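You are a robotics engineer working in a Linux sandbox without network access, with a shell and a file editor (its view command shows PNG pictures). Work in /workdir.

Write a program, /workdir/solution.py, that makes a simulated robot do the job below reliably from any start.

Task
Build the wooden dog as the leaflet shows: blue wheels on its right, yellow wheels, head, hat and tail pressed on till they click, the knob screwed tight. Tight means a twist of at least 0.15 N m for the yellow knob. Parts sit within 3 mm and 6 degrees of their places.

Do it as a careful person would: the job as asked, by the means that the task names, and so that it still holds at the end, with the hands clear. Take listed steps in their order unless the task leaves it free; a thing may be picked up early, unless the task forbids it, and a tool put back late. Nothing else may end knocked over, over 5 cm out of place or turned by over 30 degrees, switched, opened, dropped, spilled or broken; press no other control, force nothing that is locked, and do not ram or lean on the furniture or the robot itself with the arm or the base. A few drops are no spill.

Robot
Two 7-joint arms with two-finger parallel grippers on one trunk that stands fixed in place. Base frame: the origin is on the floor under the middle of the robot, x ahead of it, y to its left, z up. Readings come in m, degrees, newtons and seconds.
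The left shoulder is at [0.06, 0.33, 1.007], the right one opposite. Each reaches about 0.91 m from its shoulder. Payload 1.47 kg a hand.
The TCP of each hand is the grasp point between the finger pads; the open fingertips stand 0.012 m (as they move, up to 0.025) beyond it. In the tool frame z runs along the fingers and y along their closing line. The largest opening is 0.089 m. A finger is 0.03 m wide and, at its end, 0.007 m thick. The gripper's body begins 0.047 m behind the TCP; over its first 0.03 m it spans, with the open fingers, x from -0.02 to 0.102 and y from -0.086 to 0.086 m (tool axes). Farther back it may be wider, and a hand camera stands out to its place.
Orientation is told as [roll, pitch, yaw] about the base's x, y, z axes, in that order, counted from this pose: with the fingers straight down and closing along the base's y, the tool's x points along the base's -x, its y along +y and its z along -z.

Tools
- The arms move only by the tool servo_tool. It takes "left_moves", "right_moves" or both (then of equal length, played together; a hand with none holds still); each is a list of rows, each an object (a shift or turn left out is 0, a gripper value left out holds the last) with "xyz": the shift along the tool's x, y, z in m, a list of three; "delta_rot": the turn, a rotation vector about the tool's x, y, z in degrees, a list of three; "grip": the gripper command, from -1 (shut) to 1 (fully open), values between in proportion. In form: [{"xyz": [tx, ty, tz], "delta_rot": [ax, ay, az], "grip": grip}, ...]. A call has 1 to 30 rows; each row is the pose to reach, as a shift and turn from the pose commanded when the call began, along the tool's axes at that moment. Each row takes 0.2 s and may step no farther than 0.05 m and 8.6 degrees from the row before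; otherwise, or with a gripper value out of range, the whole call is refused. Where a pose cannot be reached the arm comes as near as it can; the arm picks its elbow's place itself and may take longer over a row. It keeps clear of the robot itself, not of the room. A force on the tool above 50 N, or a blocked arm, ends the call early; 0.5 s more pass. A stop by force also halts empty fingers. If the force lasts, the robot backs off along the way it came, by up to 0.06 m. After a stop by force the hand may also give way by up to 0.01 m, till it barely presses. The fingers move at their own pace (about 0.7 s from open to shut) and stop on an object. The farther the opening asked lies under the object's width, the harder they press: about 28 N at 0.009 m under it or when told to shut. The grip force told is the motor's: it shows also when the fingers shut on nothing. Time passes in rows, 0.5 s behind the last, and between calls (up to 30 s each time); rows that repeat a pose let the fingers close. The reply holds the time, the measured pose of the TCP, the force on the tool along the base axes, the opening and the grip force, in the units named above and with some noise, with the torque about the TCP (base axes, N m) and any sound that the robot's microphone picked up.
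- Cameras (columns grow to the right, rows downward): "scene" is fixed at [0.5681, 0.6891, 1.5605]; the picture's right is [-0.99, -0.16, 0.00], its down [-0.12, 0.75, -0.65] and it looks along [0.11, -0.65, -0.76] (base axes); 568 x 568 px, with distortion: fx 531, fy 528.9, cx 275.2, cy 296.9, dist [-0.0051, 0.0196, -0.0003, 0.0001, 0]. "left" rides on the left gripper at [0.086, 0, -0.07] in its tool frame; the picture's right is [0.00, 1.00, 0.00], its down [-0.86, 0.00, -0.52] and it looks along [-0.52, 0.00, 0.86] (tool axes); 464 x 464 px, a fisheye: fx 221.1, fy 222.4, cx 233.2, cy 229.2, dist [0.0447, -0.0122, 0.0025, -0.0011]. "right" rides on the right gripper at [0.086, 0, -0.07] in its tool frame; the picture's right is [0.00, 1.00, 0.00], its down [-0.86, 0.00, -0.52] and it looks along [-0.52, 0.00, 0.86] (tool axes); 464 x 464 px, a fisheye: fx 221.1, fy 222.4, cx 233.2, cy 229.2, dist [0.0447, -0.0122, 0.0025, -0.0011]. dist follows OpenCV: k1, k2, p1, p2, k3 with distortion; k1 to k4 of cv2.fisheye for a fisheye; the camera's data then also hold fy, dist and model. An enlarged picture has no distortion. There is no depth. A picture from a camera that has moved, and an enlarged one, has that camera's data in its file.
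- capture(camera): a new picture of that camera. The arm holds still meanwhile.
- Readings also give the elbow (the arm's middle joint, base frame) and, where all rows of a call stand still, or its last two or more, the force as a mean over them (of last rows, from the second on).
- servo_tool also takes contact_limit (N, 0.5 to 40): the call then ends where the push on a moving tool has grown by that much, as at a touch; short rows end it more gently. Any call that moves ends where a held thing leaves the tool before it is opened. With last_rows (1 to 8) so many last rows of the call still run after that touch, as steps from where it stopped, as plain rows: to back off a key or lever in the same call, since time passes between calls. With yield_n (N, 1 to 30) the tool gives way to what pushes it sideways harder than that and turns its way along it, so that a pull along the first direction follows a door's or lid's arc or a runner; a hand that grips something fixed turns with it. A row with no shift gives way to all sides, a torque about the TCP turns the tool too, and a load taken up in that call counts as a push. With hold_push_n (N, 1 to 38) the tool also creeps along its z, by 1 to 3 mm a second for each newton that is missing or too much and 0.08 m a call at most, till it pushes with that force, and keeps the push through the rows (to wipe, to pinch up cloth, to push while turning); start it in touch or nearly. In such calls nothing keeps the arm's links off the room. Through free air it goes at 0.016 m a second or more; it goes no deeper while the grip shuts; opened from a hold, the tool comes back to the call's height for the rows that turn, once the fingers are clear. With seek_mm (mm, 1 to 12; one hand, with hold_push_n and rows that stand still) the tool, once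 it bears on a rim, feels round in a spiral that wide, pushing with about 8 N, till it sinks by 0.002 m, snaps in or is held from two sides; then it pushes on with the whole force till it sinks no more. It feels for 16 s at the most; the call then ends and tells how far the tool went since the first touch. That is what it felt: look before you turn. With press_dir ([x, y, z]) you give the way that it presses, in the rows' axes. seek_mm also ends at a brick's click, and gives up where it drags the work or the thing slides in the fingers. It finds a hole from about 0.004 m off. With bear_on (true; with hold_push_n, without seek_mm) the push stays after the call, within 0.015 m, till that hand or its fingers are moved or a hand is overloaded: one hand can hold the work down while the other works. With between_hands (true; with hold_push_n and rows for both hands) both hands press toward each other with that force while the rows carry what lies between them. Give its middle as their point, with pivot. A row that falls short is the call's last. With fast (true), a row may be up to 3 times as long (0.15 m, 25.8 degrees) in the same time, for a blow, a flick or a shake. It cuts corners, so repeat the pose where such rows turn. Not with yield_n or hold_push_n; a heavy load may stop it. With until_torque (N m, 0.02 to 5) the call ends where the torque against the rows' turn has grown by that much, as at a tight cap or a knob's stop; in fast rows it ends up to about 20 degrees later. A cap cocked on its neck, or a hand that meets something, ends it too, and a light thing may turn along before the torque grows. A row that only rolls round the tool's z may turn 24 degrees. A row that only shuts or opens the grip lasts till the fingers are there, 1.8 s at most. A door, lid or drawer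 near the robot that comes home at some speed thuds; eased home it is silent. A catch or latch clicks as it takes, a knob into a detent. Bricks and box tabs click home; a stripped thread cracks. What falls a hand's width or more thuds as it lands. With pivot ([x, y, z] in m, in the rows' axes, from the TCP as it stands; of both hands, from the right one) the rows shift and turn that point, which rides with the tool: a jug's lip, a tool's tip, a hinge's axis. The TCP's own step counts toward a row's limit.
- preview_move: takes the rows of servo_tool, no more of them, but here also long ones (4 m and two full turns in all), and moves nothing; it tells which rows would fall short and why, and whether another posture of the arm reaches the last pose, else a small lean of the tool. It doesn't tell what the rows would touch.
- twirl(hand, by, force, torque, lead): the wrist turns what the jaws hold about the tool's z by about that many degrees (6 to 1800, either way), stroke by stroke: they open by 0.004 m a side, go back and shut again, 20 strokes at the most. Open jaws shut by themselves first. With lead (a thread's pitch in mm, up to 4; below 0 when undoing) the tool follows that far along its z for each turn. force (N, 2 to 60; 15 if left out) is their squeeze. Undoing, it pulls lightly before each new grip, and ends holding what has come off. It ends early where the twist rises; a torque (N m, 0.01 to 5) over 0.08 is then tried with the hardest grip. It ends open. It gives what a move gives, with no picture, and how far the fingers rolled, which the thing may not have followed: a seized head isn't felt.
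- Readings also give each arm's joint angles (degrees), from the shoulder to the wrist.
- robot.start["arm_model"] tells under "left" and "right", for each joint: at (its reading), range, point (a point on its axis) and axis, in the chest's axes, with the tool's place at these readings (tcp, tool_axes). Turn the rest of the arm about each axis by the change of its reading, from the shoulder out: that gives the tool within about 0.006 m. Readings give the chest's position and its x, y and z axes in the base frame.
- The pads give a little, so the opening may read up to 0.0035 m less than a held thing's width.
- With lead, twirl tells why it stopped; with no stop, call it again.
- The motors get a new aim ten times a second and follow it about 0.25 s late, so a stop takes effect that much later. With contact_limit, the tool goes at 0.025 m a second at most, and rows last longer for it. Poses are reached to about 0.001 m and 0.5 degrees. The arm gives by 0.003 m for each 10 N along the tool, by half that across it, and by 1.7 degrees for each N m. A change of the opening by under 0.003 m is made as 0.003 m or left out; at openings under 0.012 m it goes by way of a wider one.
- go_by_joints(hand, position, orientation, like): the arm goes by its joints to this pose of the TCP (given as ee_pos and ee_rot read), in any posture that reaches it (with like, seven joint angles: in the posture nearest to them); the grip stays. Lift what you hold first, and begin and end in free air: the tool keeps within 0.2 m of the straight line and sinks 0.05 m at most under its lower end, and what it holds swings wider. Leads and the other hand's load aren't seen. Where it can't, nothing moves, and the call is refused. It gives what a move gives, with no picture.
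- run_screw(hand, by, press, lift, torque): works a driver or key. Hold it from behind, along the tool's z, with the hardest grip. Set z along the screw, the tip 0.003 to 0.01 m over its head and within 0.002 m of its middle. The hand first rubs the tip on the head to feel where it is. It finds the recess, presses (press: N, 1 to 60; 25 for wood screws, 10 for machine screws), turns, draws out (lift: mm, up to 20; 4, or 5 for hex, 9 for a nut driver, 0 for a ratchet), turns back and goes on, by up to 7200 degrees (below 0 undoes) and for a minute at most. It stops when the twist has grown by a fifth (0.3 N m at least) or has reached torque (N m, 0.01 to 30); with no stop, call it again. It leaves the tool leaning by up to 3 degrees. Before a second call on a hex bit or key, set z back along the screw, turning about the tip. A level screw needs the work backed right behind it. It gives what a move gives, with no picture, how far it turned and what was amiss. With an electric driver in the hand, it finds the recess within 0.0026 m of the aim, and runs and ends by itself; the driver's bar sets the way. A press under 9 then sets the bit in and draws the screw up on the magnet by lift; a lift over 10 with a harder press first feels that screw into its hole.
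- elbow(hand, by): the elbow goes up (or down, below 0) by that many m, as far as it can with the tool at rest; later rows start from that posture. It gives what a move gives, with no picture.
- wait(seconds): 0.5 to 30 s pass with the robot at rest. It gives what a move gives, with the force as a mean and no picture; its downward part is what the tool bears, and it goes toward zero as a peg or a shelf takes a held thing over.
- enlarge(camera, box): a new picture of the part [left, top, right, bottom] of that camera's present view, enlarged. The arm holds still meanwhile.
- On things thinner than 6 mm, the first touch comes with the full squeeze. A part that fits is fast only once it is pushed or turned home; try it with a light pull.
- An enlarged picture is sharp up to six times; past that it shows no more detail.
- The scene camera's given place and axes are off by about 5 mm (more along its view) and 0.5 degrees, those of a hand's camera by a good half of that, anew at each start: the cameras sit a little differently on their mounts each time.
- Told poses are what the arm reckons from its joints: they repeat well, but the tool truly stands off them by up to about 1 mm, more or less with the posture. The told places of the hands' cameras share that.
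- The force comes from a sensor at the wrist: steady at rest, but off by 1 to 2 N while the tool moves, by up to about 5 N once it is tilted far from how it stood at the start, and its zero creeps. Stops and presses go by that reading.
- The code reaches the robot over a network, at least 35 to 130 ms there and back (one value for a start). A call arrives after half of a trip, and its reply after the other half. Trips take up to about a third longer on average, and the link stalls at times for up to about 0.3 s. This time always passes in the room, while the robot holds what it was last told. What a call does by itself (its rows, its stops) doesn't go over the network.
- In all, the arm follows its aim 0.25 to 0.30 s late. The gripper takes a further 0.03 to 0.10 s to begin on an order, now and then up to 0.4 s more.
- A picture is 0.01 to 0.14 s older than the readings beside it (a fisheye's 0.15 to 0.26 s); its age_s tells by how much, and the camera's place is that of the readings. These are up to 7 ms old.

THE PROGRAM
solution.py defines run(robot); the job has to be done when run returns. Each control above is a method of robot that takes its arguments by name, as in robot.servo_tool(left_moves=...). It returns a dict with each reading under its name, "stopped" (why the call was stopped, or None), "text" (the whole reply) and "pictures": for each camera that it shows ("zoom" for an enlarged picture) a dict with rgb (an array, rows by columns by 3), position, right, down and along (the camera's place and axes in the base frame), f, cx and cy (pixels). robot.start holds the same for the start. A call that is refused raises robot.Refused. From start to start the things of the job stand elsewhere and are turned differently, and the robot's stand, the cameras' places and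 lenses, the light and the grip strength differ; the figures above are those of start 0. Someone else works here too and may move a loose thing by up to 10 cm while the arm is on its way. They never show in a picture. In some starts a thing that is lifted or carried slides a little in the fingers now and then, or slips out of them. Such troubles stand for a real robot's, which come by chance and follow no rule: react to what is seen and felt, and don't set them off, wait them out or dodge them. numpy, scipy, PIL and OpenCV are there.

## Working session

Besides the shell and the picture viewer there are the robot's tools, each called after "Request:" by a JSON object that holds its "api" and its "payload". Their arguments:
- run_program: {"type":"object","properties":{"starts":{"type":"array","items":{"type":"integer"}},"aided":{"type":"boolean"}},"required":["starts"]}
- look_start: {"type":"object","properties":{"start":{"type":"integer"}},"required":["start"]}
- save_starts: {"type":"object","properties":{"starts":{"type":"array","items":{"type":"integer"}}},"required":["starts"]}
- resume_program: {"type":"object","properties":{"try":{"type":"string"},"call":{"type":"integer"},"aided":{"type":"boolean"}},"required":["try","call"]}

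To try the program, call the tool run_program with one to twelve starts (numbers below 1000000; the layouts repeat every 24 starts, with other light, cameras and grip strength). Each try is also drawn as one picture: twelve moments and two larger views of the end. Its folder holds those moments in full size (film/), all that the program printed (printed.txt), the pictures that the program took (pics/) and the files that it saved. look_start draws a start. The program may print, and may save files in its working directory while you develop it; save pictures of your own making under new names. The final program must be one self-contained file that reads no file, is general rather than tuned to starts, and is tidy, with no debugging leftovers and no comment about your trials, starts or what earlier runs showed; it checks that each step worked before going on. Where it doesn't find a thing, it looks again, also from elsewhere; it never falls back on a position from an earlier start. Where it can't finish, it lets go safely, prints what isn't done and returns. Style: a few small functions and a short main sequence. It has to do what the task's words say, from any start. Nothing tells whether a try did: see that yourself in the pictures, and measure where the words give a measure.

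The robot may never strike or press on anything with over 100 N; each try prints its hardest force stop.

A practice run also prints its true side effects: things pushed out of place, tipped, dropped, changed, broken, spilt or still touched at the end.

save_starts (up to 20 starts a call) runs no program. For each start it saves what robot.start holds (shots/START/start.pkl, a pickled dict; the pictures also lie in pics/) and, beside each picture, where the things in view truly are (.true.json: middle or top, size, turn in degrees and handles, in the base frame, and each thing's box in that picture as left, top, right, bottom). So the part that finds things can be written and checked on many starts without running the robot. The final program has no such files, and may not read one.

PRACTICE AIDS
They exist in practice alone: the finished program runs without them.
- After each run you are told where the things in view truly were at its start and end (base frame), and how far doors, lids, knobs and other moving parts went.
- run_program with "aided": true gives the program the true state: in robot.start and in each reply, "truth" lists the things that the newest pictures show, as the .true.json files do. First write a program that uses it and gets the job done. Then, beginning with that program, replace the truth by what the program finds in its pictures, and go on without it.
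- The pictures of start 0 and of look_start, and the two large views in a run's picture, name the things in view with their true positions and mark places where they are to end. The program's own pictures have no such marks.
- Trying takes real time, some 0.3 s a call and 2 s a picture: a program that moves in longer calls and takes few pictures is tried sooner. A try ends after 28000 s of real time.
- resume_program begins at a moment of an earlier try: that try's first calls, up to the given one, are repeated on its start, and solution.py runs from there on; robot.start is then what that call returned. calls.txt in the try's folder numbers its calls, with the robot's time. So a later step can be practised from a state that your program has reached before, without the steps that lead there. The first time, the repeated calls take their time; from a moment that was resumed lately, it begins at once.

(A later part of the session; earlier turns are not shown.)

```bash
cd /workdir && cat src/f_search* src/g_shop*
```

```text
# ---------------------------------------------------------------- finding things

RESTING, LEANING, HELD = (6, 6, 0.7, 0.3, 0.3, 6), (6, 6, 4, 10, 10, 6), (0.9, 0.4, 1.3, 0.8, 1.5, 0.8)


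def find_trays(pictures):
    """Lays the pictures flat on the rims' plane and looks on each side for a rectangle of edges of a tray's size."""
    places = np.stack(np.meshgrid(np.arange(400.0, 920), np.arange(-700.0, 700), TRAY_RIM), -1).reshape(-1, 3)
    edges, weights = 0, 1e-6
    for picture in pictures:
        flat = sample(np.log(picture.rgb.sum(2) + 12), picture.pixels(places).reshape(1400, -1, 2))
        ridge = [np.clip(-cv2.Sobel(cv2.GaussianBlur(flat, (0, 0), 1.5), -1, *way), 0, 0.06) for way in ((2, 0), (0, 2))]
        weight = (picture.shows(places) * np.exp(-norm(places[:, :2] - picture.pose[:2, 3], axis=1) / 150)).reshape(1400, -1, 1)
        edges, weights = edges + weight * np.dstack(ridge), weights + weight
    edges, best = np.float32(edges / weights), {}
    for yaw in range(-20, 21):
        corners, sides = tray_corners(shift(190, 190) @ turn(Z, yaw), 2)[:, :2], np.zeros((2, 381, 381), np.uint8)
        for way, a, b in ((0, 0, 1), (0, 2, 3), (1, 0, 2), (1, 1, 3)):
            cv2.line(sides[way], np.int32(8 * corners[a]), np.int32(8 * corners[b]), 255, 2, cv2.LINE_AA, 3)
        match = cv2.matchTemplate(edges, np.float32(np.dstack(sides)), cv2.TM_CCORR)
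        for first in (0, 510):
            _, score, _, (x, y) = cv2.minMaxLoc(match[first:first + 510])
            best[first] = max(best.get(first, ()), (score, x + 590, y + first - 510, yaw))
    return [shift(x, y) @ turn(Z, yaw) for _, x, y, yaw in best.values()]


def guesses(picture, bench, thing, rest, likely):
    """Poses in which the thing, lying that way, would look like one of the picture's patches of its paints."""
    middle = shift(*-thing.solids[0].points.mean(0))
    for centre, size, area in picture.blobs(thing.paints):
        pose = bench.settle(thing, shift(*picture.ground(centre, TRAY_RIM)) @ rest @ middle)
        place = picture.ground(centre, (pose @ inv(middle))[2, 3])
        masks, drawn, _ = picture.sketch(thing.solids, pose)
        if likely(place) and area > 0.25 * masks[thing.solids[0].paint].sum():
            play = int(np.clip((size.max() - min(drawn.shape)) / 2 + 14, 8, 60))
            for yaw in range(0, 360, 12) if thing.kind in CORNERED or abs(rest[2, 2]) < 0.9 else [0]:
                cover, pose = picture.match(thing.solids, shift(*place) @ turn(Z, yaw) @ rest @ middle, play)
                yield cover, bench.settle(thing, pose), picture


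def search(pictures, bench, thing, likely, others=()):
    """The pose at a likely place that suits the pictures best, and how well it does, from 0 to 1."""
    def nearness(picture, pose):
        return (picture.shows(thing.points(pose)).mean() > 0.5) * np.exp(-norm(picture.pose[:2, 3] - pose[:2, 3]) / 150) + 1e-9

    def trial(odds, pose, picture, spread):
        pose, share = picture.fit(thing.solids, pose, spread, others, reaches=(5, 12))
        covers = [(picture.match(thing.solids, pose, 2)[0], weight) for picture in pictures if (weight := nearness(picture, pose)) > 1e-9]
        cover = max(sum(cover * weight for cover, weight in covers), 0) / (sum(weight for _, weight in covers) + 1e-9)
        score = odds * cover ** 0.6 * share ** 0.4
        return score * (1 + picture.details(thing.solids, pose, others) / 2), pose, score

    def trials(odds, pose, picture):
        """The thing lying flat and, in a close view, leaning on something."""
        yield (flat := trial(odds, pose, picture, RESTING))
        if len(pictures) == 1 and 0.35 < flat[2] < 0.8:
            leaning = trial(0.89, flat[1], picture, LEANING)
            if np.ptp((thing.points(leaning[1]) - thing.points(flat[1]))[:, 2]) > 6:
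                yield leaning

    results, (usual, fallen) = [(0.0, thing.pose, 0.0)], RESTS[thing.kind]
    if thing.pose is not HERE:
        picture = max(pictures, key=lambda picture: nearness(picture, thing.pose))
        results += trials(1, thing.pose, picture)
        if len(pictures) == 1:
            results += trials(0.95, picture.match(thing.solids, thing.pose, 90)[1], picture)
    for rest, odds, count in [(rest, 1, 4) for rest in usual] + [(rest, 0.89, 2) for rest in fallen]:
        found, tried = [guess for picture in pictures for guess in guesses(picture, bench, thing, rest, likely)], []
        for _, pose, picture in sorted(found, key=lambda guess: -guess[0]):
            if len(tried) < count and all(np.abs(apart(pose, other)).max() > 30 for other in tried):
                tried.append(pose)
                results += trials(odds, pose, picture)
    return max(results, key=lambda result: result[0])[1:]


# ---------------------------------------------------------------- handling things

MARGINS, FOUND = (1, 3, 6, 11), 0.35
TAPS = np.array([carry(turn(Z, yaw), r * X)[:2] for r, step in ((0, 360), (1.8, 60), (0, 360), (3.4, 40)) for yaw in range(0, 360, step)])


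class Workshop:
    """The arms, what they know of the bench, and the handling of one thing at a time."""

    def __init__(self, robot):
        self.arms, self.bench, self.dog, self.surveys = [Arm(robot, "left"), Arm(robot, "right")], None, Thing("body"), 0
        self.loose = [Thing(kind) for kind in ("head", "saddle", "blue wheel", "blue wheel", "yellow wheel", "yellow wheel",
                                               "drum", "ears", "collar", "knob", "hat", "tail")]

    def prepare(self):
        """Calibrates the hands' cameras and takes a first look."""
        for arm in self.arms:
            for x, y, lean in ((660, 300, 45), (640, 480, 45), (600, 220, 35)):
                arm.jump(shift(x, y * arm.sign, 900) @ turn(Z, 180) @ turn(Y, lean) @ DOWN)
                if arm.calibrate():
                    break
            arm.jump(self.outlook(arm))
        self.survey()

    def outlook(self, arm, y=430, x=530):
        return shift(x, y * arm.sign, 1000) @ turn(Z, 180) @ turn(Y, 14) @ DOWN

    def park(self, arm):
        if arm.miss(self.outlook(arm)) > 15:
            self.fly(arm, self.outlook(arm))

    def survey(self):
        """Finds the trays and all things from four outlooks, which change from one survey to the next."""
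        x, y = ((530, 0), (490, 50), (570, -40))[self.surveys % 3]
        self.surveys, pictures = self.surveys + 1, []
        for arm in self.arms:
            self.park(arm)
        for arm in self.arms:
            for outlook in (self.outlook(arm, 140 + y, x), self.outlook(arm, 430 + y, x)):
                arm.go(outlook, within=5)
                pictures.append(arm.picture([100, 24, 366, 290]))
        self.bench = Bench(find_trays(pictures))
        for beyond, enough in ((10, FOUND), (190, FOUND + 0.25)):
            for thing in [thing for thing in [self.dog] + self.loose if thing not in self.bench.things]:
                pose, score = search(pictures, self.bench, thing, partial(self.bench.among_parts, beyond=beyond))
                if score > enough:
                    thing.pose = pose
                    self.bench.things.append(thing)
                    for picture in pictures:
                        picture.erase(thing)

    def parts(self, kind):
        if self.dog not in self.bench.things:
            raise Failed("the body is not to be seen")
        return [thing for thing in self.loose if thing.kind == kind]

    def clicked(self):
        return any(arm.clicked for arm in self.arms)

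    def route(self, arm, pose):
        """The way up, over everything, and to the pose or above it. What the hand holds is carried low."""
        points, way, heights = hand_points(arm.opening, arm.opening), arm.way(pose), self.bench.widened([16], [arm.held])
        if arm.held:
            own = arm.held.points(HERE)
            points = np.r_[points, carry(inv(arm.hold), box_points(own.min(0), own.max(0)))]
        else:
            heights = np.maximum(heights, max([TRAY_RIM] + [thing.points()[:, 2].max() for thing in self.loose]))
        levels = maximum_filter1d(way[:, 2, 3] + lifts(np.maximum(heights, TRAY_RIM), way, points)[:, 0] + 12, 3)
        arch = np.minimum(np.maximum.accumulate(levels), np.maximum.accumulate(levels[::-1])[::-1])
        way[:, 2, 3] = np.maximum(way[:, 2, 3], arch)
        return way

    def fly(self, arm, pose, again=True):
        """Takes the hand along the route. An arm that gets stuck or wound up starts again from an easy posture at its outlook."""
        way = self.route(arm, pose)
        if arm.follow(way) or (arm.miss(way[-1]) > 3 and arm.follow(way[-1:])):
            raise Failed(f"the {arm.side} arm was stopped: {arm.reading['stopped']}")
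        if again and (arm.miss(way[-1]) > 12 or (arm.wound_up() and not arm.held)):
            arm.rise(960)
            arm.jump(self.outlook(arm))
            self.fly(arm, pose, again=False)
        elif arm.miss(way[-1]) > 12:
            raise Failed(f"the {arm.side} arm fell short")

    def reach(self, arm, pose, alone=True):
        """Brings the tool to a pose from above, feeling its way down. The other arm keeps out of the way, unless it has work there."""
        if alone:
            self.park(self.arms[arm is self.arms[0]])
        self.fly(arm, pose)
        arm.go(shift(z=arm.pose[2, 3] - pose[2, 3]) @ pose, within=1.5)
        if arm.pose[2, 3] > pose[2, 3] + 1 and arm.follow([pose], 5, contact_limit=6):
            raise Failed(f"the {arm.side} hand met something on its way down")

    def others(self, thing):
        """The hands and the things near a thing, which may hide it."""
        near = [other for other in self.arms + self.bench.things if other is not thing and norm(other.pose[:3, 3] - thing.middle()) < 280]
        return [placed for other in near for placed in other.placed()]

    def easiest(self, poses, costs=0):
        """The arm that takes one of the poses most easily, and that pose's index."""
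        costs = costs + np.array([arm.strain(poses) + [0.002 * arm.miss(pose) for pose in poses] for arm in self.arms])
        for a, i in zip(*np.unravel_index(np.argsort(costs, axis=None), costs.shape)):
            if np.isfinite(costs[a, i]) and self.arms[a].posture(poses[i]) is not None:
                return self.arms[a], i
        raise Failed("the place is out of reach")

    def views(self, thing):
        """Brings a hand's camera over a thing, and then over it from another side. Yields the arm each time."""
        above = shift(*thing.middle()[:2], max(thing.points()[:, 2].max(), 755) + 55)
        views = np.array([above @ turn(Z, yaw) @ turn(Y, lean) @ DOWN @ shift(-25) for yaw in range(0, 360, 30) for lean in (0, 25, 45)])
        rises = np.maximum(lifts(self.bench.widened([14]), views, hand_points(0, OPEN))[:, 0] + 8, 0)
        views[:, 2, 3] += rises
        for _ in range(2):
            arm, i = self.easiest(views, rises / 50)
            self.reach(arm, views[i])
            arm.grip(max(arm.opening, 60))
            yield arm
            rises[views[:, :3, 0] @ views[i, :3, 0] > 0.3] = np.inf

    def inspect(self, thing):
        """Finds a thing anew from close by."""
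        def likely(place):
            return norm(place - thing.middle()) < (140 if thing is self.dog else 55)

        for arm in self.views(thing):
            picture = arm.look(np.concatenate([thing.points() + (x, y, 0) for x in (-15, 15) for y in (-15, 15)]))
            pose, score = search([picture], self.bench, thing, likely, self.others(thing))
            if score > FOUND + 0.1:
                thing.pose = pose
                return
        raise Failed(f"the {thing.kind} is not where it was")

    def shows(self, arm, thing, *spreads, axes=HERE, enough=0.42):
        """Fits a thing to a new picture, with ever wider spreads till it fits well. Tells whether it did."""
        picture, best = arm.look(thing.points()), (0, None)
        for spread in spreads:
            pose, share = picture.fit(thing.solids, thing.pose, spread, self.others(thing), axes)
            best = (share, pose) if share > best[0] + 0.12 else best
            if best[0] > 0.65:
                break
        if best[0] > enough:
            thing.pose = best[1]
        return best[0] > enough

    def rests(self, arm, thing):
        self.bench.level(thing)
        return self.shows(arm, thing, RESTING)

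    def locate(self, arm, thing):
        if not self.rests(arm, thing):
            raise Failed(f"the {thing.kind} is not where it should be")

    def measure_hold(self, arm):
        """Sees how the held thing sits in the fingers; if it has slid, then most likely downwards."""
        closing, axes = arm.pose[:3, 1], np.eye(4)
        level = np.cross(closing, Z) / norm(np.cross(closing, Z))
        axes[:3, :3] = np.c_[level, closing, np.cross(level, closing)]
        if not self.shows(arm, arm.held, HELD, np.multiply(HELD, (4, 1, 4.5, 2, 8, 2)), axes=axes):
            raise Failed(f"the {arm.held.kind} has shifted in the fingers")
        arm.hold = inv(arm.held.pose) @ arm.pose

    def plan(self, thing, stages, costs=0, pinch=None):
        """The best arm, grip, width and course for taking a thing through the stages, or None."""
        grips, widths, total = transfers(self.arms, self.bench.widened(MARGINS, [thing]), pinch or thing.pinch(), stages)
        total = total + np.reshape(costs, (-1, 1))
        for i in np.argsort(total, axis=None)[:150]:
            a, k, g = np.unravel_index(i, total.shape)
            course = [stage if stage.ndim == 2 else stage[k] for stage in stages]
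            if np.isfinite(total[a, k, g]) and all(self.arms[a].posture(shift(z=z) @ pose @ grips[g]) is not None
                                                   for pose in course for z in (0, 50)):
                return self.arms[a], grips[g], widths[g], course

    def pick(self, thing, arm, grip, width, course):
        arm.grip(width + SLACK)
        self.reach(arm, course[0] @ grip)
        arm.grip(0)
        if not -4.5 < arm.opening - width < 3:
            raise Failed(f"the grip on the {thing.kind} missed")
        arm.held, arm.hold = thing, inv(thing.pose) @ course[0] @ grip
        return arm, course[-1]

    def fetch(self, thing, goals):
        """Picks a thing up so that it can go to one of the goals, moving it first if it lies awkwardly. Gives the arm and that goal."""
        for moves in range(6):
            self.inspect(thing)
            plan = goals[0][2, :3] @ thing.pose[2, :3] > 0.9 and self.plan(thing, [thing.pose, goals])
            if plan and (moves or (plan[3][-1] @ plan[1])[2, 2] < -0.65):
                return self.pick(thing, *plan)
            if plan := self.halfway(thing, goals[0]):
                self.set_down(*self.pick(thing, *plan))
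            else:
                self.make_room(thing)
        raise Failed(f"the {thing.kind} cannot be brought to its place")

    def make_room(self, thing):
        """Moves the nearest part away from a thing that the fingers cannot get at; by a tray's rim, the thing itself."""
        gaps = {other: norm(other.middle() - thing.middle()) for other in self.loose if other is not thing and other in self.bench.things}
        if self.bench.room(self.bench.things)[cells(thing.points())].min() > 14:
            for other in sorted((other for other in gaps if gaps[other] < 130), key=gaps.get):
                self.inspect(other)
                if plan := self.halfway(other, other.pose):
                    return self.set_down(*self.pick(other, *plan))
        self.drag(thing)

    def drag(self, thing):
        """Slides a thing towards the open with the shut fingertips on its top."""
        room, points = np.sqrt(self.bench.room([thing])), thing.points()
        way = max((turn(Z, yaw) for yaw in range(0, 360, 15)), key=lambda way: room[cells(points + 15 * way[:3, 0])].sum())
        top = shift(*thing.middle()[:2], thing.solids[0].points.dot(thing.pose[2, :3]).max() + thing.pose[2, 3]) @ way @ shift(-8)
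        arm = self.touch([top @ turn(Y, lean) @ turn(Z, yaw) for lean in (0, 25, -25) for yaw in (0, 180)], thing)
        arm.push(4, 14, 3 * way[:3, 0])
        thing.pose = shift(*25 * way[:3, 0]) @ thing.pose
        arm.rise(arm.pose[2, 3] + 30)

    def touch(self, tops, thing):
        """Sets the shut fingertips down on a thing, at one of these frames. Gives the arm."""
        poses = shift(z=16) @ np.array(tops) @ DOWN @ shift(z=-finger_reach(0))
        clear = lifts(self.bench.widened([3], [thing]), shift(z=-16) @ poses, hand_points(0, 0))[:, 0] < 0
        arm, i = self.easiest(poses, np.where(clear, 0, np.inf))
        arm.grip(0)
        self.reach(arm, poses[i])
        if not arm.descend(30):
            raise Failed(f"the {arm.side} hand found nothing to press on")
        return arm

    def ease(self, thing, pinch, stages, arms=None):
        """For each course through the stages, the least cost of taking a thing along it."""
        return transfers(arms or self.arms, self.bench.widened(MARGINS, [thing]), pinch, stages)[2].min((0, 2), initial=12)

    def halfway(self, thing, goal):
        """A plan to set a thing down in the open, as near the right way up as may be, where it is easier to take on; or None.

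        Where it is turned over on the way, a finger's corner may come down first."""
        half = (100, 55) if thing is self.dog else (np.ptp(thing.points(HERE), axis=0).max() / 2 + 12,) * 2
        frames, costs = self.bench.sites(half, (self.bench.middle[0] - 70, (goal[1, 3] + thing.pose[1, 3]) / 2), [thing])
        centre, raised = shift(*-thing.solids[0].points.mean(0)), shift(z=7)
        for rest in sorted(sum(RESTS[thing.kind], []), key=lambda rest: -rest[2, :3] @ goal[2, :3]):
            gain = (rest - thing.pose)[2, :3] @ goal[2, :3]
            if gain < -0.05:
                break
            poses, righted = (np.array([self.bench.settle(thing, frame @ way @ centre) for frame in frames]) for way in (rest, HERE))
            onward = goal if rest[2, :3] @ goal[2, :3] > 0.9 else raised @ righted
            total = costs + self.ease(thing, thing.pinch(rest), [poses, onward])
            if gain > 0.5:
                poses, total = np.r_[poses, raised @ poses], np.r_[total, total + 0.5]
            if plan := self.plan(thing, [thing.pose, poses], total):
                return plan

    def set_down(self, arm, goal):
        self.reach(arm, shift(z=25) @ goal @ arm.hold)
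        self.measure_hold(arm)
        arm.go(shift(z=22) @ goal @ arm.hold, within=1)
        if not arm.descend(17, 4, 4):
            arm.go(shift(z=5) @ goal @ arm.hold)
            arm.descend(13, 1)
        if arm.held.pose[2, 3] > goal[2, 3] + 3:
            self.measure_hold(arm)
        if arm.held.pose[2, 3] > goal[2, 3] + 3:
            raise Failed(f"the {arm.held.kind} met something on its way down")
        arm.held.pose = self.bench.settle(arm.held, arm.held.pose)
        self.release(arm, arm.held)

    def release(self, arm, thing):
        """Opens the fingers and takes them straight up till they are clear of the thing."""
        arm.held = None
        arm.grip(arm.opening + SLACK)
        arm.go(shift(z=max(thing.points()[:, 2].max() + 40 - arm.pose[2, 3], 30)) @ arm.pose, pace=15, within=8)

    def sink(self, arm, goal, entry, short, taps=TAPS):
        """Lowers the held thing's hole over its peg. Tells whether it came within short of the goal.

        It taps on the peg's flat top till the hole's rim catches, as sliding there would cock it in the fingers."""
        def height():
            return arm.held.pose[2, 3] - goal[2, 3]

        arm.go(shift(z=height()) @ goal @ arm.hold, within=1)
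        arm.descend(height() - entry - 3, 3)
        top = entry - 1.5
        for tap in taps:
            level = max(top + 3, entry + 2, height())
            arm.go(shift(z=level - height()) @ arm.pose, shift(*tap, level) @ goal @ arm.hold, within=0.35)
            arm.descend(height() + 1.5, newtons=5)
            top = max(top, height())
            if height() < top - 0.7:
                break
        for newtons in (10, 12, 14):
            if short < height() < top - 0.7:
                arm.push(newtons, 3, seek_mm=3)
                if height() > short:
                    arm.follow([shift(*tap, height()) @ goal @ arm.hold], 1)
                arm.descend(height() + 1.5)
        return height() < short

    def tidy_up(self):
        """After a mishap: sets down what a hand still holds, and frees both hands."""
        for arm in self.arms:
            arm.shunned.append(arm.pose)
            if arm.held and arm.opening > 3:
                arm.rise(arm.pose[2, 3] + 70)
                try:
                    self.set_down(arm, self.resting_place(arm))
                except Failed:
                    arm.descend(arm.held.points()[:, 2].min() - TABLE, 3)
            arm.held = None
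            arm.grip(min(arm.opening + SLACK, OPEN))
            arm.rise(900)

    def resting_place(self, arm):
        """A free place, near by, for the held thing as it hangs in the hand."""
        thing = arm.held
        frames, _ = self.bench.sites((np.ptp(thing.points(HERE), axis=0).max() / 2 + 10,) * 2, thing.middle()[:2], [thing])
        poses = np.array([self.bench.settle(thing, shift(*frame[:3, 3] - thing.middle()) @ thing.pose) for frame in frames] + [thing.pose])
        clear = lifts(self.bench.widened([4], [thing]), poses @ arm.hold, hand_points(arm.opening, arm.opening + SLACK))[:, 0] < 0
        for pose in poses[:-1][(clear & np.isfinite(arm.strain(poses @ arm.hold)))[:-1]]:
            return pose
        raise Failed(f"there is no room for the {thing.kind}")
```

```bash
cd /workdir && cat src/h_build*
```

```text
# ---------------------------------------------------------------- building the dog

def rolling(dog, pose, start, end):
    """The body's poses as it rolls over a long bottom edge from one lean to another, each with the pose for the grip.

    The hand follows the first 55 degrees from upright; over the rest the post turns between the pads."""
    own, post, side, way = dog.points(HERE), shift(-8, 0, 79), np.sign(start + end), []
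    edge = shift(0, side * (own[:, 1].min() + 2), own[:, 2].min() + 2)
    for share in np.linspace(0, 1, 19):
        lean = start + share * (end - start)
        now = pose @ edge @ turn(X, -start) @ shift(y=0 if end else -40 * side * share) @ turn(X, lean) @ inv(edge)
        now = shift(z=dog.points(pose)[:, 2].min() - dog.points(now)[:, 2].min()) @ now
        way.append((now, now @ post @ turn(X, np.clip(lean, -55, 55) - lean) @ inv(post)))
    return np.array(way)


def rolling_plan(shop, dog, poses, start, end, costs=0):
    """A plan to roll the body over from one of these poses, ending well away from the table's edge; or None."""
    stages = [poses @ turn(X, -start) @ pose for pose in rolling(dog, turn(X, start), start, end)[[0, 7, 11, 18], 1]]
    risks = np.interp(stages[-1][:, 0, 3] - shop.bench.front, (65, 85), (1, 0), left=np.inf)
    return shop.plan(dog, stages, costs + risks, "post")


def roll(shop, start, end):
    """Rolls the body over on the bench by its post, in short stages, giving way where it presses."""
    dog = shop.dog
    shop.inspect(dog)
    plan, way, lift = rolling_plan(shop, dog, dog.pose[None], start, end), rolling(dog, dog.pose, start, end), 0.5
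    if not plan:
        raise Failed("there is no room to roll the body over")
    arm, _ = shop.pick(dog, *plan)
    arm.held = None
    for stage in np.split(way[1:, 1], 6):
        if arm.follow(shift(z=lift) @ stage @ plan[1], 10, contact_limit=15):
            lift += 1.5
    dog.pose = way[-1, 0]
    shop.release(arm, dog)
    shop.inspect(dog)
    if dog.pose[2, :3] @ turn(X, end)[2, :3] < 0.95:
        raise Failed("the body did not roll over")


def rolling_site(shop, dog, poses, start, end, costs):
    plan = rolling_plan(shop, dog, poses, start, end, costs)
    if not plan:
        raise Failed("there is no room to roll the body over")
    return plan[3][0] @ inv(rolling(dog, turn(X, start), start, end)[0, 1]) @ turn(X, start)


def upright_strain(arm, frames, tops):
    """For each frame, the strain of reaching straight down onto the hardest of some points in it."""
    tools = np.array([[shift(*top) @ turn(Z, yaw) @ DOWN @ shift(z=-25) for yaw in (0, 90, 180, 270)] for top in tops])
    return arm.strain(frames[:, None, None] @ tools).min(2).max(1)


def stand_up(shop):
    dog, lean = shop.dog, 90 * np.sign(shop.dog.pose[2, 1])
    if dog.pose[2, 2] > 0.7:
        return
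    if not rolling_plan(shop, dog, dog.pose[None], lean, 0):
        frames, costs = shop.bench.sites((92, 48), dog.middle()[:2], [dog])
        poses = np.array([shop.bench.settle(dog, frame @ turn(X, lean) @ shift(z=-19)) for frame in frames])
        shop.set_down(*shop.fetch(dog, rolling_site(shop, dog, poses, lean, 0, costs)[None]))
    roll(shop, lean, 0)


def lay_down(shop):
    """Lays the body on its right side."""
    dog, (standing, lying) = shop.dog, rolling(shop.dog, shift(y=24), 0, 90)[[0, -1], 0]
    stand_up(shop)
    frames, costs = shop.bench.sites((91, 50), shop.bench.middle + (-60, 150), [dog])
    costs += shop.ease(dog, "lying body", [frames @ lying], shop.arms[:1])
    costs += shop.ease(dog, "body", [dog.pose, frames @ standing]).clip(0, 4) / 2
    shop.set_down(*shop.fetch(dog, rolling_site(shop, dog, frames @ standing, 0, 90, costs)[None]))
    roll(shop, 0, 90)


def wheel_site(shop, wheels):
    """A pose for the body to lie in on its blue wheels, with room to press on the yellow ones and to stand it up afterwards."""
    dog, wheeled, lying = shop.dog, Thing("body"), LYING @ shift(0, 38, -19)
    for kind, seats in WHEEL_SEATS.items():
        for seat in seats:
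            wheeled.add(kind, seat)
    frames, costs = shop.bench.sites((92, 48), shop.bench.middle + (-60, 500), wheels)
    costs += shop.ease(dog, "lying body", [frames @ lying], shop.arms[:1])
    costs += 2 * upright_strain(shop.arms[0], frames, [(-60, 7, 100), (60, 7, 100)]).clip(0, 5)
    return rolling_site(shop, wheeled, frames @ lying, 90, 0, costs)


def stand_wheels(shop, wheels, site):
    """Stands the blue wheels up in their places for that site, the freer place first. Gives the front and the rear one."""
    def gaps(seat):
        return [norm((wheel.pose - site @ seat)[:2, 3]) for wheel in wheels]

    seats = WHEEL_SEATS["blue wheel"]
    first = np.argmax([min(gaps(seat)) for seat in seats])
    wheels = wheels if np.argmax(gaps(seats[1 - first])) == first else wheels[::-1]
    for i in (first, 1 - first):
        shop.set_down(*shop.fetch(wheels[i], wheels[i].alike(site @ seats[i])))
    return wheels


def over_axles(wheels):
    """The pose of the body that lies on two standing blue wheels."""
    front, rear = (wheel.pose[:3, 3] for wheel in wheels)
    if abs(norm(front - rear) - 120) > 2.5:
        raise Failed("the blue wheels have shifted")
    return shift(*(front + rear) / 2) @ turn(Z, np.degrees(np.arctan2(*(front - rear)[1::-1]))) @ LYING @ shift(0, 38, -12)


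def join(shop, part, seat):
    shop.dog.add(part.kind, seat)
    shop.loose.remove(part)
    shop.bench.things = [thing for thing in shop.bench.things if thing is not part]


def mount_blue_wheels(shop):
    """Stands the blue wheels up as far apart as the body's holes, and lowers the body onto their axles, right side down."""
    dog, wheels = shop.dog, shop.parts("blue wheel")
    if not set(wheels) <= set(shop.bench.things):
        raise Failed("a blue wheel is not to be seen")
    wheels = stand_wheels(shop, wheels, wheel_site(shop, wheels))
    if dog.pose[2, 1] < 0.7:
        lay_down(shop)
    arm, goal = shop.fetch(dog, over_axles(wheels)[None])
    for _ in range(2):
        asides = np.array([shift(z=70) @ goal @ shift(z=z) @ arm.hold for z in (95, -110)])
        shop.reach(arm, asides[arm.strain(asides).argmin()])
        for wheel in wheels:
            shop.locate(arm, wheel)
        shop.reach(arm, shift(z=70) @ over_axles(wheels) @ arm.hold)
        shop.measure_hold(arm)
        if shop.sink(arm, over_axles(wheels), 50, 3, TAPS / 2):
            dog.pose = over_axles(wheels)
            shop.release(arm, dog)
            for wheel, seat in zip(wheels, WHEEL_SEATS["blue wheel"]):
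                join(shop, wheel, seat)
            return
    raise Failed("the body does not go onto the axles")


def lower_onto_peg(shop, arm, seat, entry, short):
    for _ in range(3):
        shop.reach(arm, shift(z=entry + 12) @ shop.dog.pose @ seat @ arm.hold)
        shop.locate(arm, shop.dog)
        shop.measure_hold(arm)
        if shop.sink(arm, shop.dog.pose @ seat, entry, short):
            return
    raise Failed(f"the {arm.held.kind} does not go on")


def sits_on_peg(shop, arm, part, seat, short):
    """Looks whether the part has stayed on its peg."""
    if not shop.rests(arm, shop.dog):
        return False
    part.pose = shop.dog.pose @ seat @ shift(z=max(short - 3.5, 0))
    seen = shop.shows(arm, part, (0.7, 0.7, 2, 1, 1, 3), enough=0.6)
    off = apart(shop.dog.pose @ seat, part.pose)
    return seen and norm(off[:2]) < 2.5 and -2.5 < off[2] < short + 1 and norm(off[3:]) < 6


def press_home(shop, part):
    """Presses on a part's top with the shut fingertips, ever harder, till it clicks."""
    top = shift(*carry(part.pose, part.points(HERE)[:, 2].max() * Z))
    arm = shop.touch([top @ turn(Z, yaw) for yaw in range(0, 360, 15)], part)
    for newtons in range(8, PRESSES[part.kind] + 1, 4):
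        if not arm.clicked:
            arm.push(newtons, 4)
    arm.rise(arm.pose[2, 3] + 30)
    shop.rests(arm, shop.dog)
    if not arm.clicked:
        raise Failed(f"the {part.kind} has not clicked")


def make_sure(shop, arms, part, seat, short):
    """Sees that a part sits on its peg, and presses it home if it has yet to click. Failing that, takes it off again."""
    part.pose = shop.dog.pose @ seat
    try:
        if not any(sits_on_peg(shop, arm, part, seat, short) for arm in chain(arms, shop.views(part))):
            raise Failed(f"the {part.kind} does not sit on its peg")
        if part.kind in PRESSES and not shop.clicked():
            press_home(shop, part)
    except Failed:
        if not shop.clicked():
            part.pose = shop.dog.pose @ seat @ shift(z=short - 2)
            with suppress(Failed):
                shop.inspect(part)
            if plan := shop.halfway(part, shop.dog.pose @ seat):
                shop.set_down(*shop.pick(part, *plan))
            raise


def put_on(shop, kind, seat, entry):
    """Sets a part on its peg, and presses it home where it takes that. A part that is not on the bench may be on the peg already."""
    dog, short, parts = shop.dog, SHORT.get(kind, 3.5), shop.parts(kind)
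    if gone := [part for part in parts if part not in shop.bench.things]:
        part, arms = gone[0], []
    else:
        part = min(parts, key=lambda part: shop.ease(part, part.pinch(), [part.pose])[0])
        arm, goal = shop.fetch(part, part.alike(dog.pose @ seat))
        seat, arms = inv(dog.pose) @ goal, [arm]
        lower_onto_peg(shop, arm, seat, entry, short)
        shop.release(arm, part)
    make_sure(shop, arms, part, seat, short)
    join(shop, part, seat)


def bracings(shop, poses):
    """The tool's poses that hold the dog at each pose by an end, leaning away from the other arm, and their costs for each arm."""
    leans, rolls, extras = np.array([(68, 0, 0), (60, 0, 1), (45, 180, 0.5), (38, 180, 1.5)] * 2).T
    tools = poses[:, None] @ np.array([turn(Z, end) @ shift(80, 0, 42) @ turn(Y, lean) @ turn(Z, roll) @ DOWN @ shift(z=4.5 - finger_reach(48))
                                       for end, lean, roll in zip(np.repeat((0, 180), 4), leans, rolls)])
    clear = lifts(shop.bench.widened([8], [shop.dog]), tools.reshape(-1, 4, 4), hand_points(48, 48 + SLACK)).reshape(-1, 8) < -4
    leftward = -tools[..., 1, 2] / norm(tools[..., :2, 2], axis=-1)
    return tools, np.array([np.where(clear & (arm.sign * leftward > 0.45), arm.strain(tools) + extras + 1 - arm.sign * leftward, np.inf)
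                            for arm in shop.arms])


def bracing_plan(shop):
    """The arm that holds the dog and its pose, and the arm that turns the knob; or None."""
    tools, costs = bracings(shop, shop.dog.pose[None])
    costs = costs[:, 0] + [upright_strain(arm, shop.dog.pose[None], [(-8, 0, 90)]) for arm in shop.arms[::-1]]
    for a, i in zip(*np.unravel_index(np.argsort(costs, axis=None), costs.shape)):
        if np.isfinite(costs[a, i]) and shop.arms[a].posture(tools[0, i]) is not None:
            return shop.arms[a], tools[0, i], shop.arms[1 - a]


def over_knob(arm, knob):
    """The tool's pose for the start of a stroke, such that the camera swings round on the arm's own side."""
    bearing = np.degrees(np.arctan2(*(knob[:3, 3] - arm.shoulder)[1::-1])) + STROKE / 2 + 78 * arm.sign
    return shift(*knob[:3, 3]) @ turn(Z, bearing + 180) @ DOWN @ shift(z=-finger_reach(27.5) - 8)


def twirl_tight(arm, start):
    """Turns the knob stroke by stroke. Tells whether the twist has reached TIGHT."""
    for _ in range(3200 // STROKE):
        arm.go(start, within=1)
        stop = arm.note(arm.robot.twirl(hand=arm.side, by=STROKE, lead=1.25, torque=TIGHT))
        if stop:
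            return "rose to the torque" in stop
    return False


def screw_tight(shop):
    """One hand holds the dog by an end while the other screws the knob down."""
    dog, seat = shop.dog, SEATS["knob"][0]
    shop.inspect(dog)
    if not bracing_plan(shop):
        move_to_middle(shop)
        raise Failed("there was no room to hold the dog")
    holder, pose, turner = bracing_plan(shop)
    holder.grip(48 + SLACK)
    shop.reach(holder, pose)
    holder.grip(0)
    if abs(holder.opening - 47) > 3:
        raise Failed("the grip on the body missed")
    turner.grip(27.5 + SLACK)
    shop.reach(turner, shift(z=35) @ over_knob(turner, dog.pose @ seat), alone=False)
    shop.locate(turner, dog)
    shop.reach(turner, over_knob(turner, dog.pose @ seat), alone=False)
    tight = twirl_tight(turner, over_knob(turner, dog.pose @ seat))
    for arm in (turner, holder):
        shop.release(arm, dog)
    if not (tight and sits_on_peg(shop, turner, Thing("knob"), seat, 3.5)):
        raise Failed("the knob is not tight")


def move_to_middle(shop):
    """Stands the dog on its wheels where both arms can work on it."""
    dog, standing = shop.dog, shift(z=12)
    stand_up(shop)
    frames, costs = shop.bench.sites((100, 48), shop.bench.middle + (-90, 0), [dog])
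    strains = np.array([upright_strain(arm, frames, [(-74, 0, 125), (66, 0, 160)]) for arm in shop.arms])
    costs += 2 * strains.min(0).clip(0, 5) + strains[0].clip(0, 1.5) + 2 * strains[1].clip(0, 1.5)
    turning = [upright_strain(arm, frames, [(-8, 0, 100)]) for arm in shop.arms[::-1]]
    costs += (bracings(shop, frames @ standing)[1].min(2) + turning).min(0).clip(0, 12)
    for part in shop.loose:
        offsets = np.abs(np.array([carry(inv(frame), part.middle())[:2] for frame in frames])) - (80, 0)
        costs = costs + np.clip(130 - norm(offsets.clip(0), axis=1), 0, None) / 50
    shop.set_down(*shop.fetch(dog, (frames[costs.argmin()] @ standing)[None]))


def putting_on(kind, seat, entry):
    return f"putting the {kind} on", partial(put_on, kind=kind, seat=seat, entry=entry)


STROKE, TIGHT = 135, 0.25
PRESSES, SHORT = {"yellow wheel": 36, "head": 32, "hat": 24, "tail": 24}, {"yellow wheel": 6, "head": 5.5, "hat": 5.5, "tail": 5.5, "knob": 9.2}
STEPS = [("finding the parts", Workshop.prepare), ("mounting the blue wheels", mount_blue_wheels),
         *(putting_on("yellow wheel", seat, 10) for seat in WHEEL_SEATS["yellow wheel"]),
         ("standing the dog up", move_to_middle), *(putting_on(kind, *SEATS[kind]) for kind in ("saddle", "drum", "knob")),
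         ("screwing the knob tight", screw_tight), *(putting_on(kind, *SEATS[kind]) for kind in ("collar", "head", "ears", "hat", "tail"))]


def attempt(shop, step):
    """Does a step; after a mishap it tidies up, looks at everything anew and tries again."""
    for arm in shop.arms:
        arm.shunned, arm.clicked = [], False
    for tries in range(10):
        try:
            if tries and shop.bench:
                shop.survey()
            step(shop)
            return True
        except Failed as failure:
            print("Mishap:", failure)
            shop.tidy_up()
    return False


def run(robot):
    shop = Workshop(robot)
    for done, (_, step) in enumerate(STEPS):
        if not attempt(shop, step):
            print("Not done:", ", ".join(name for name, _ in STEPS[done:]))
            break
    for arm in shop.arms:
        with suppress(Failed):
            shop.park(arm)
```

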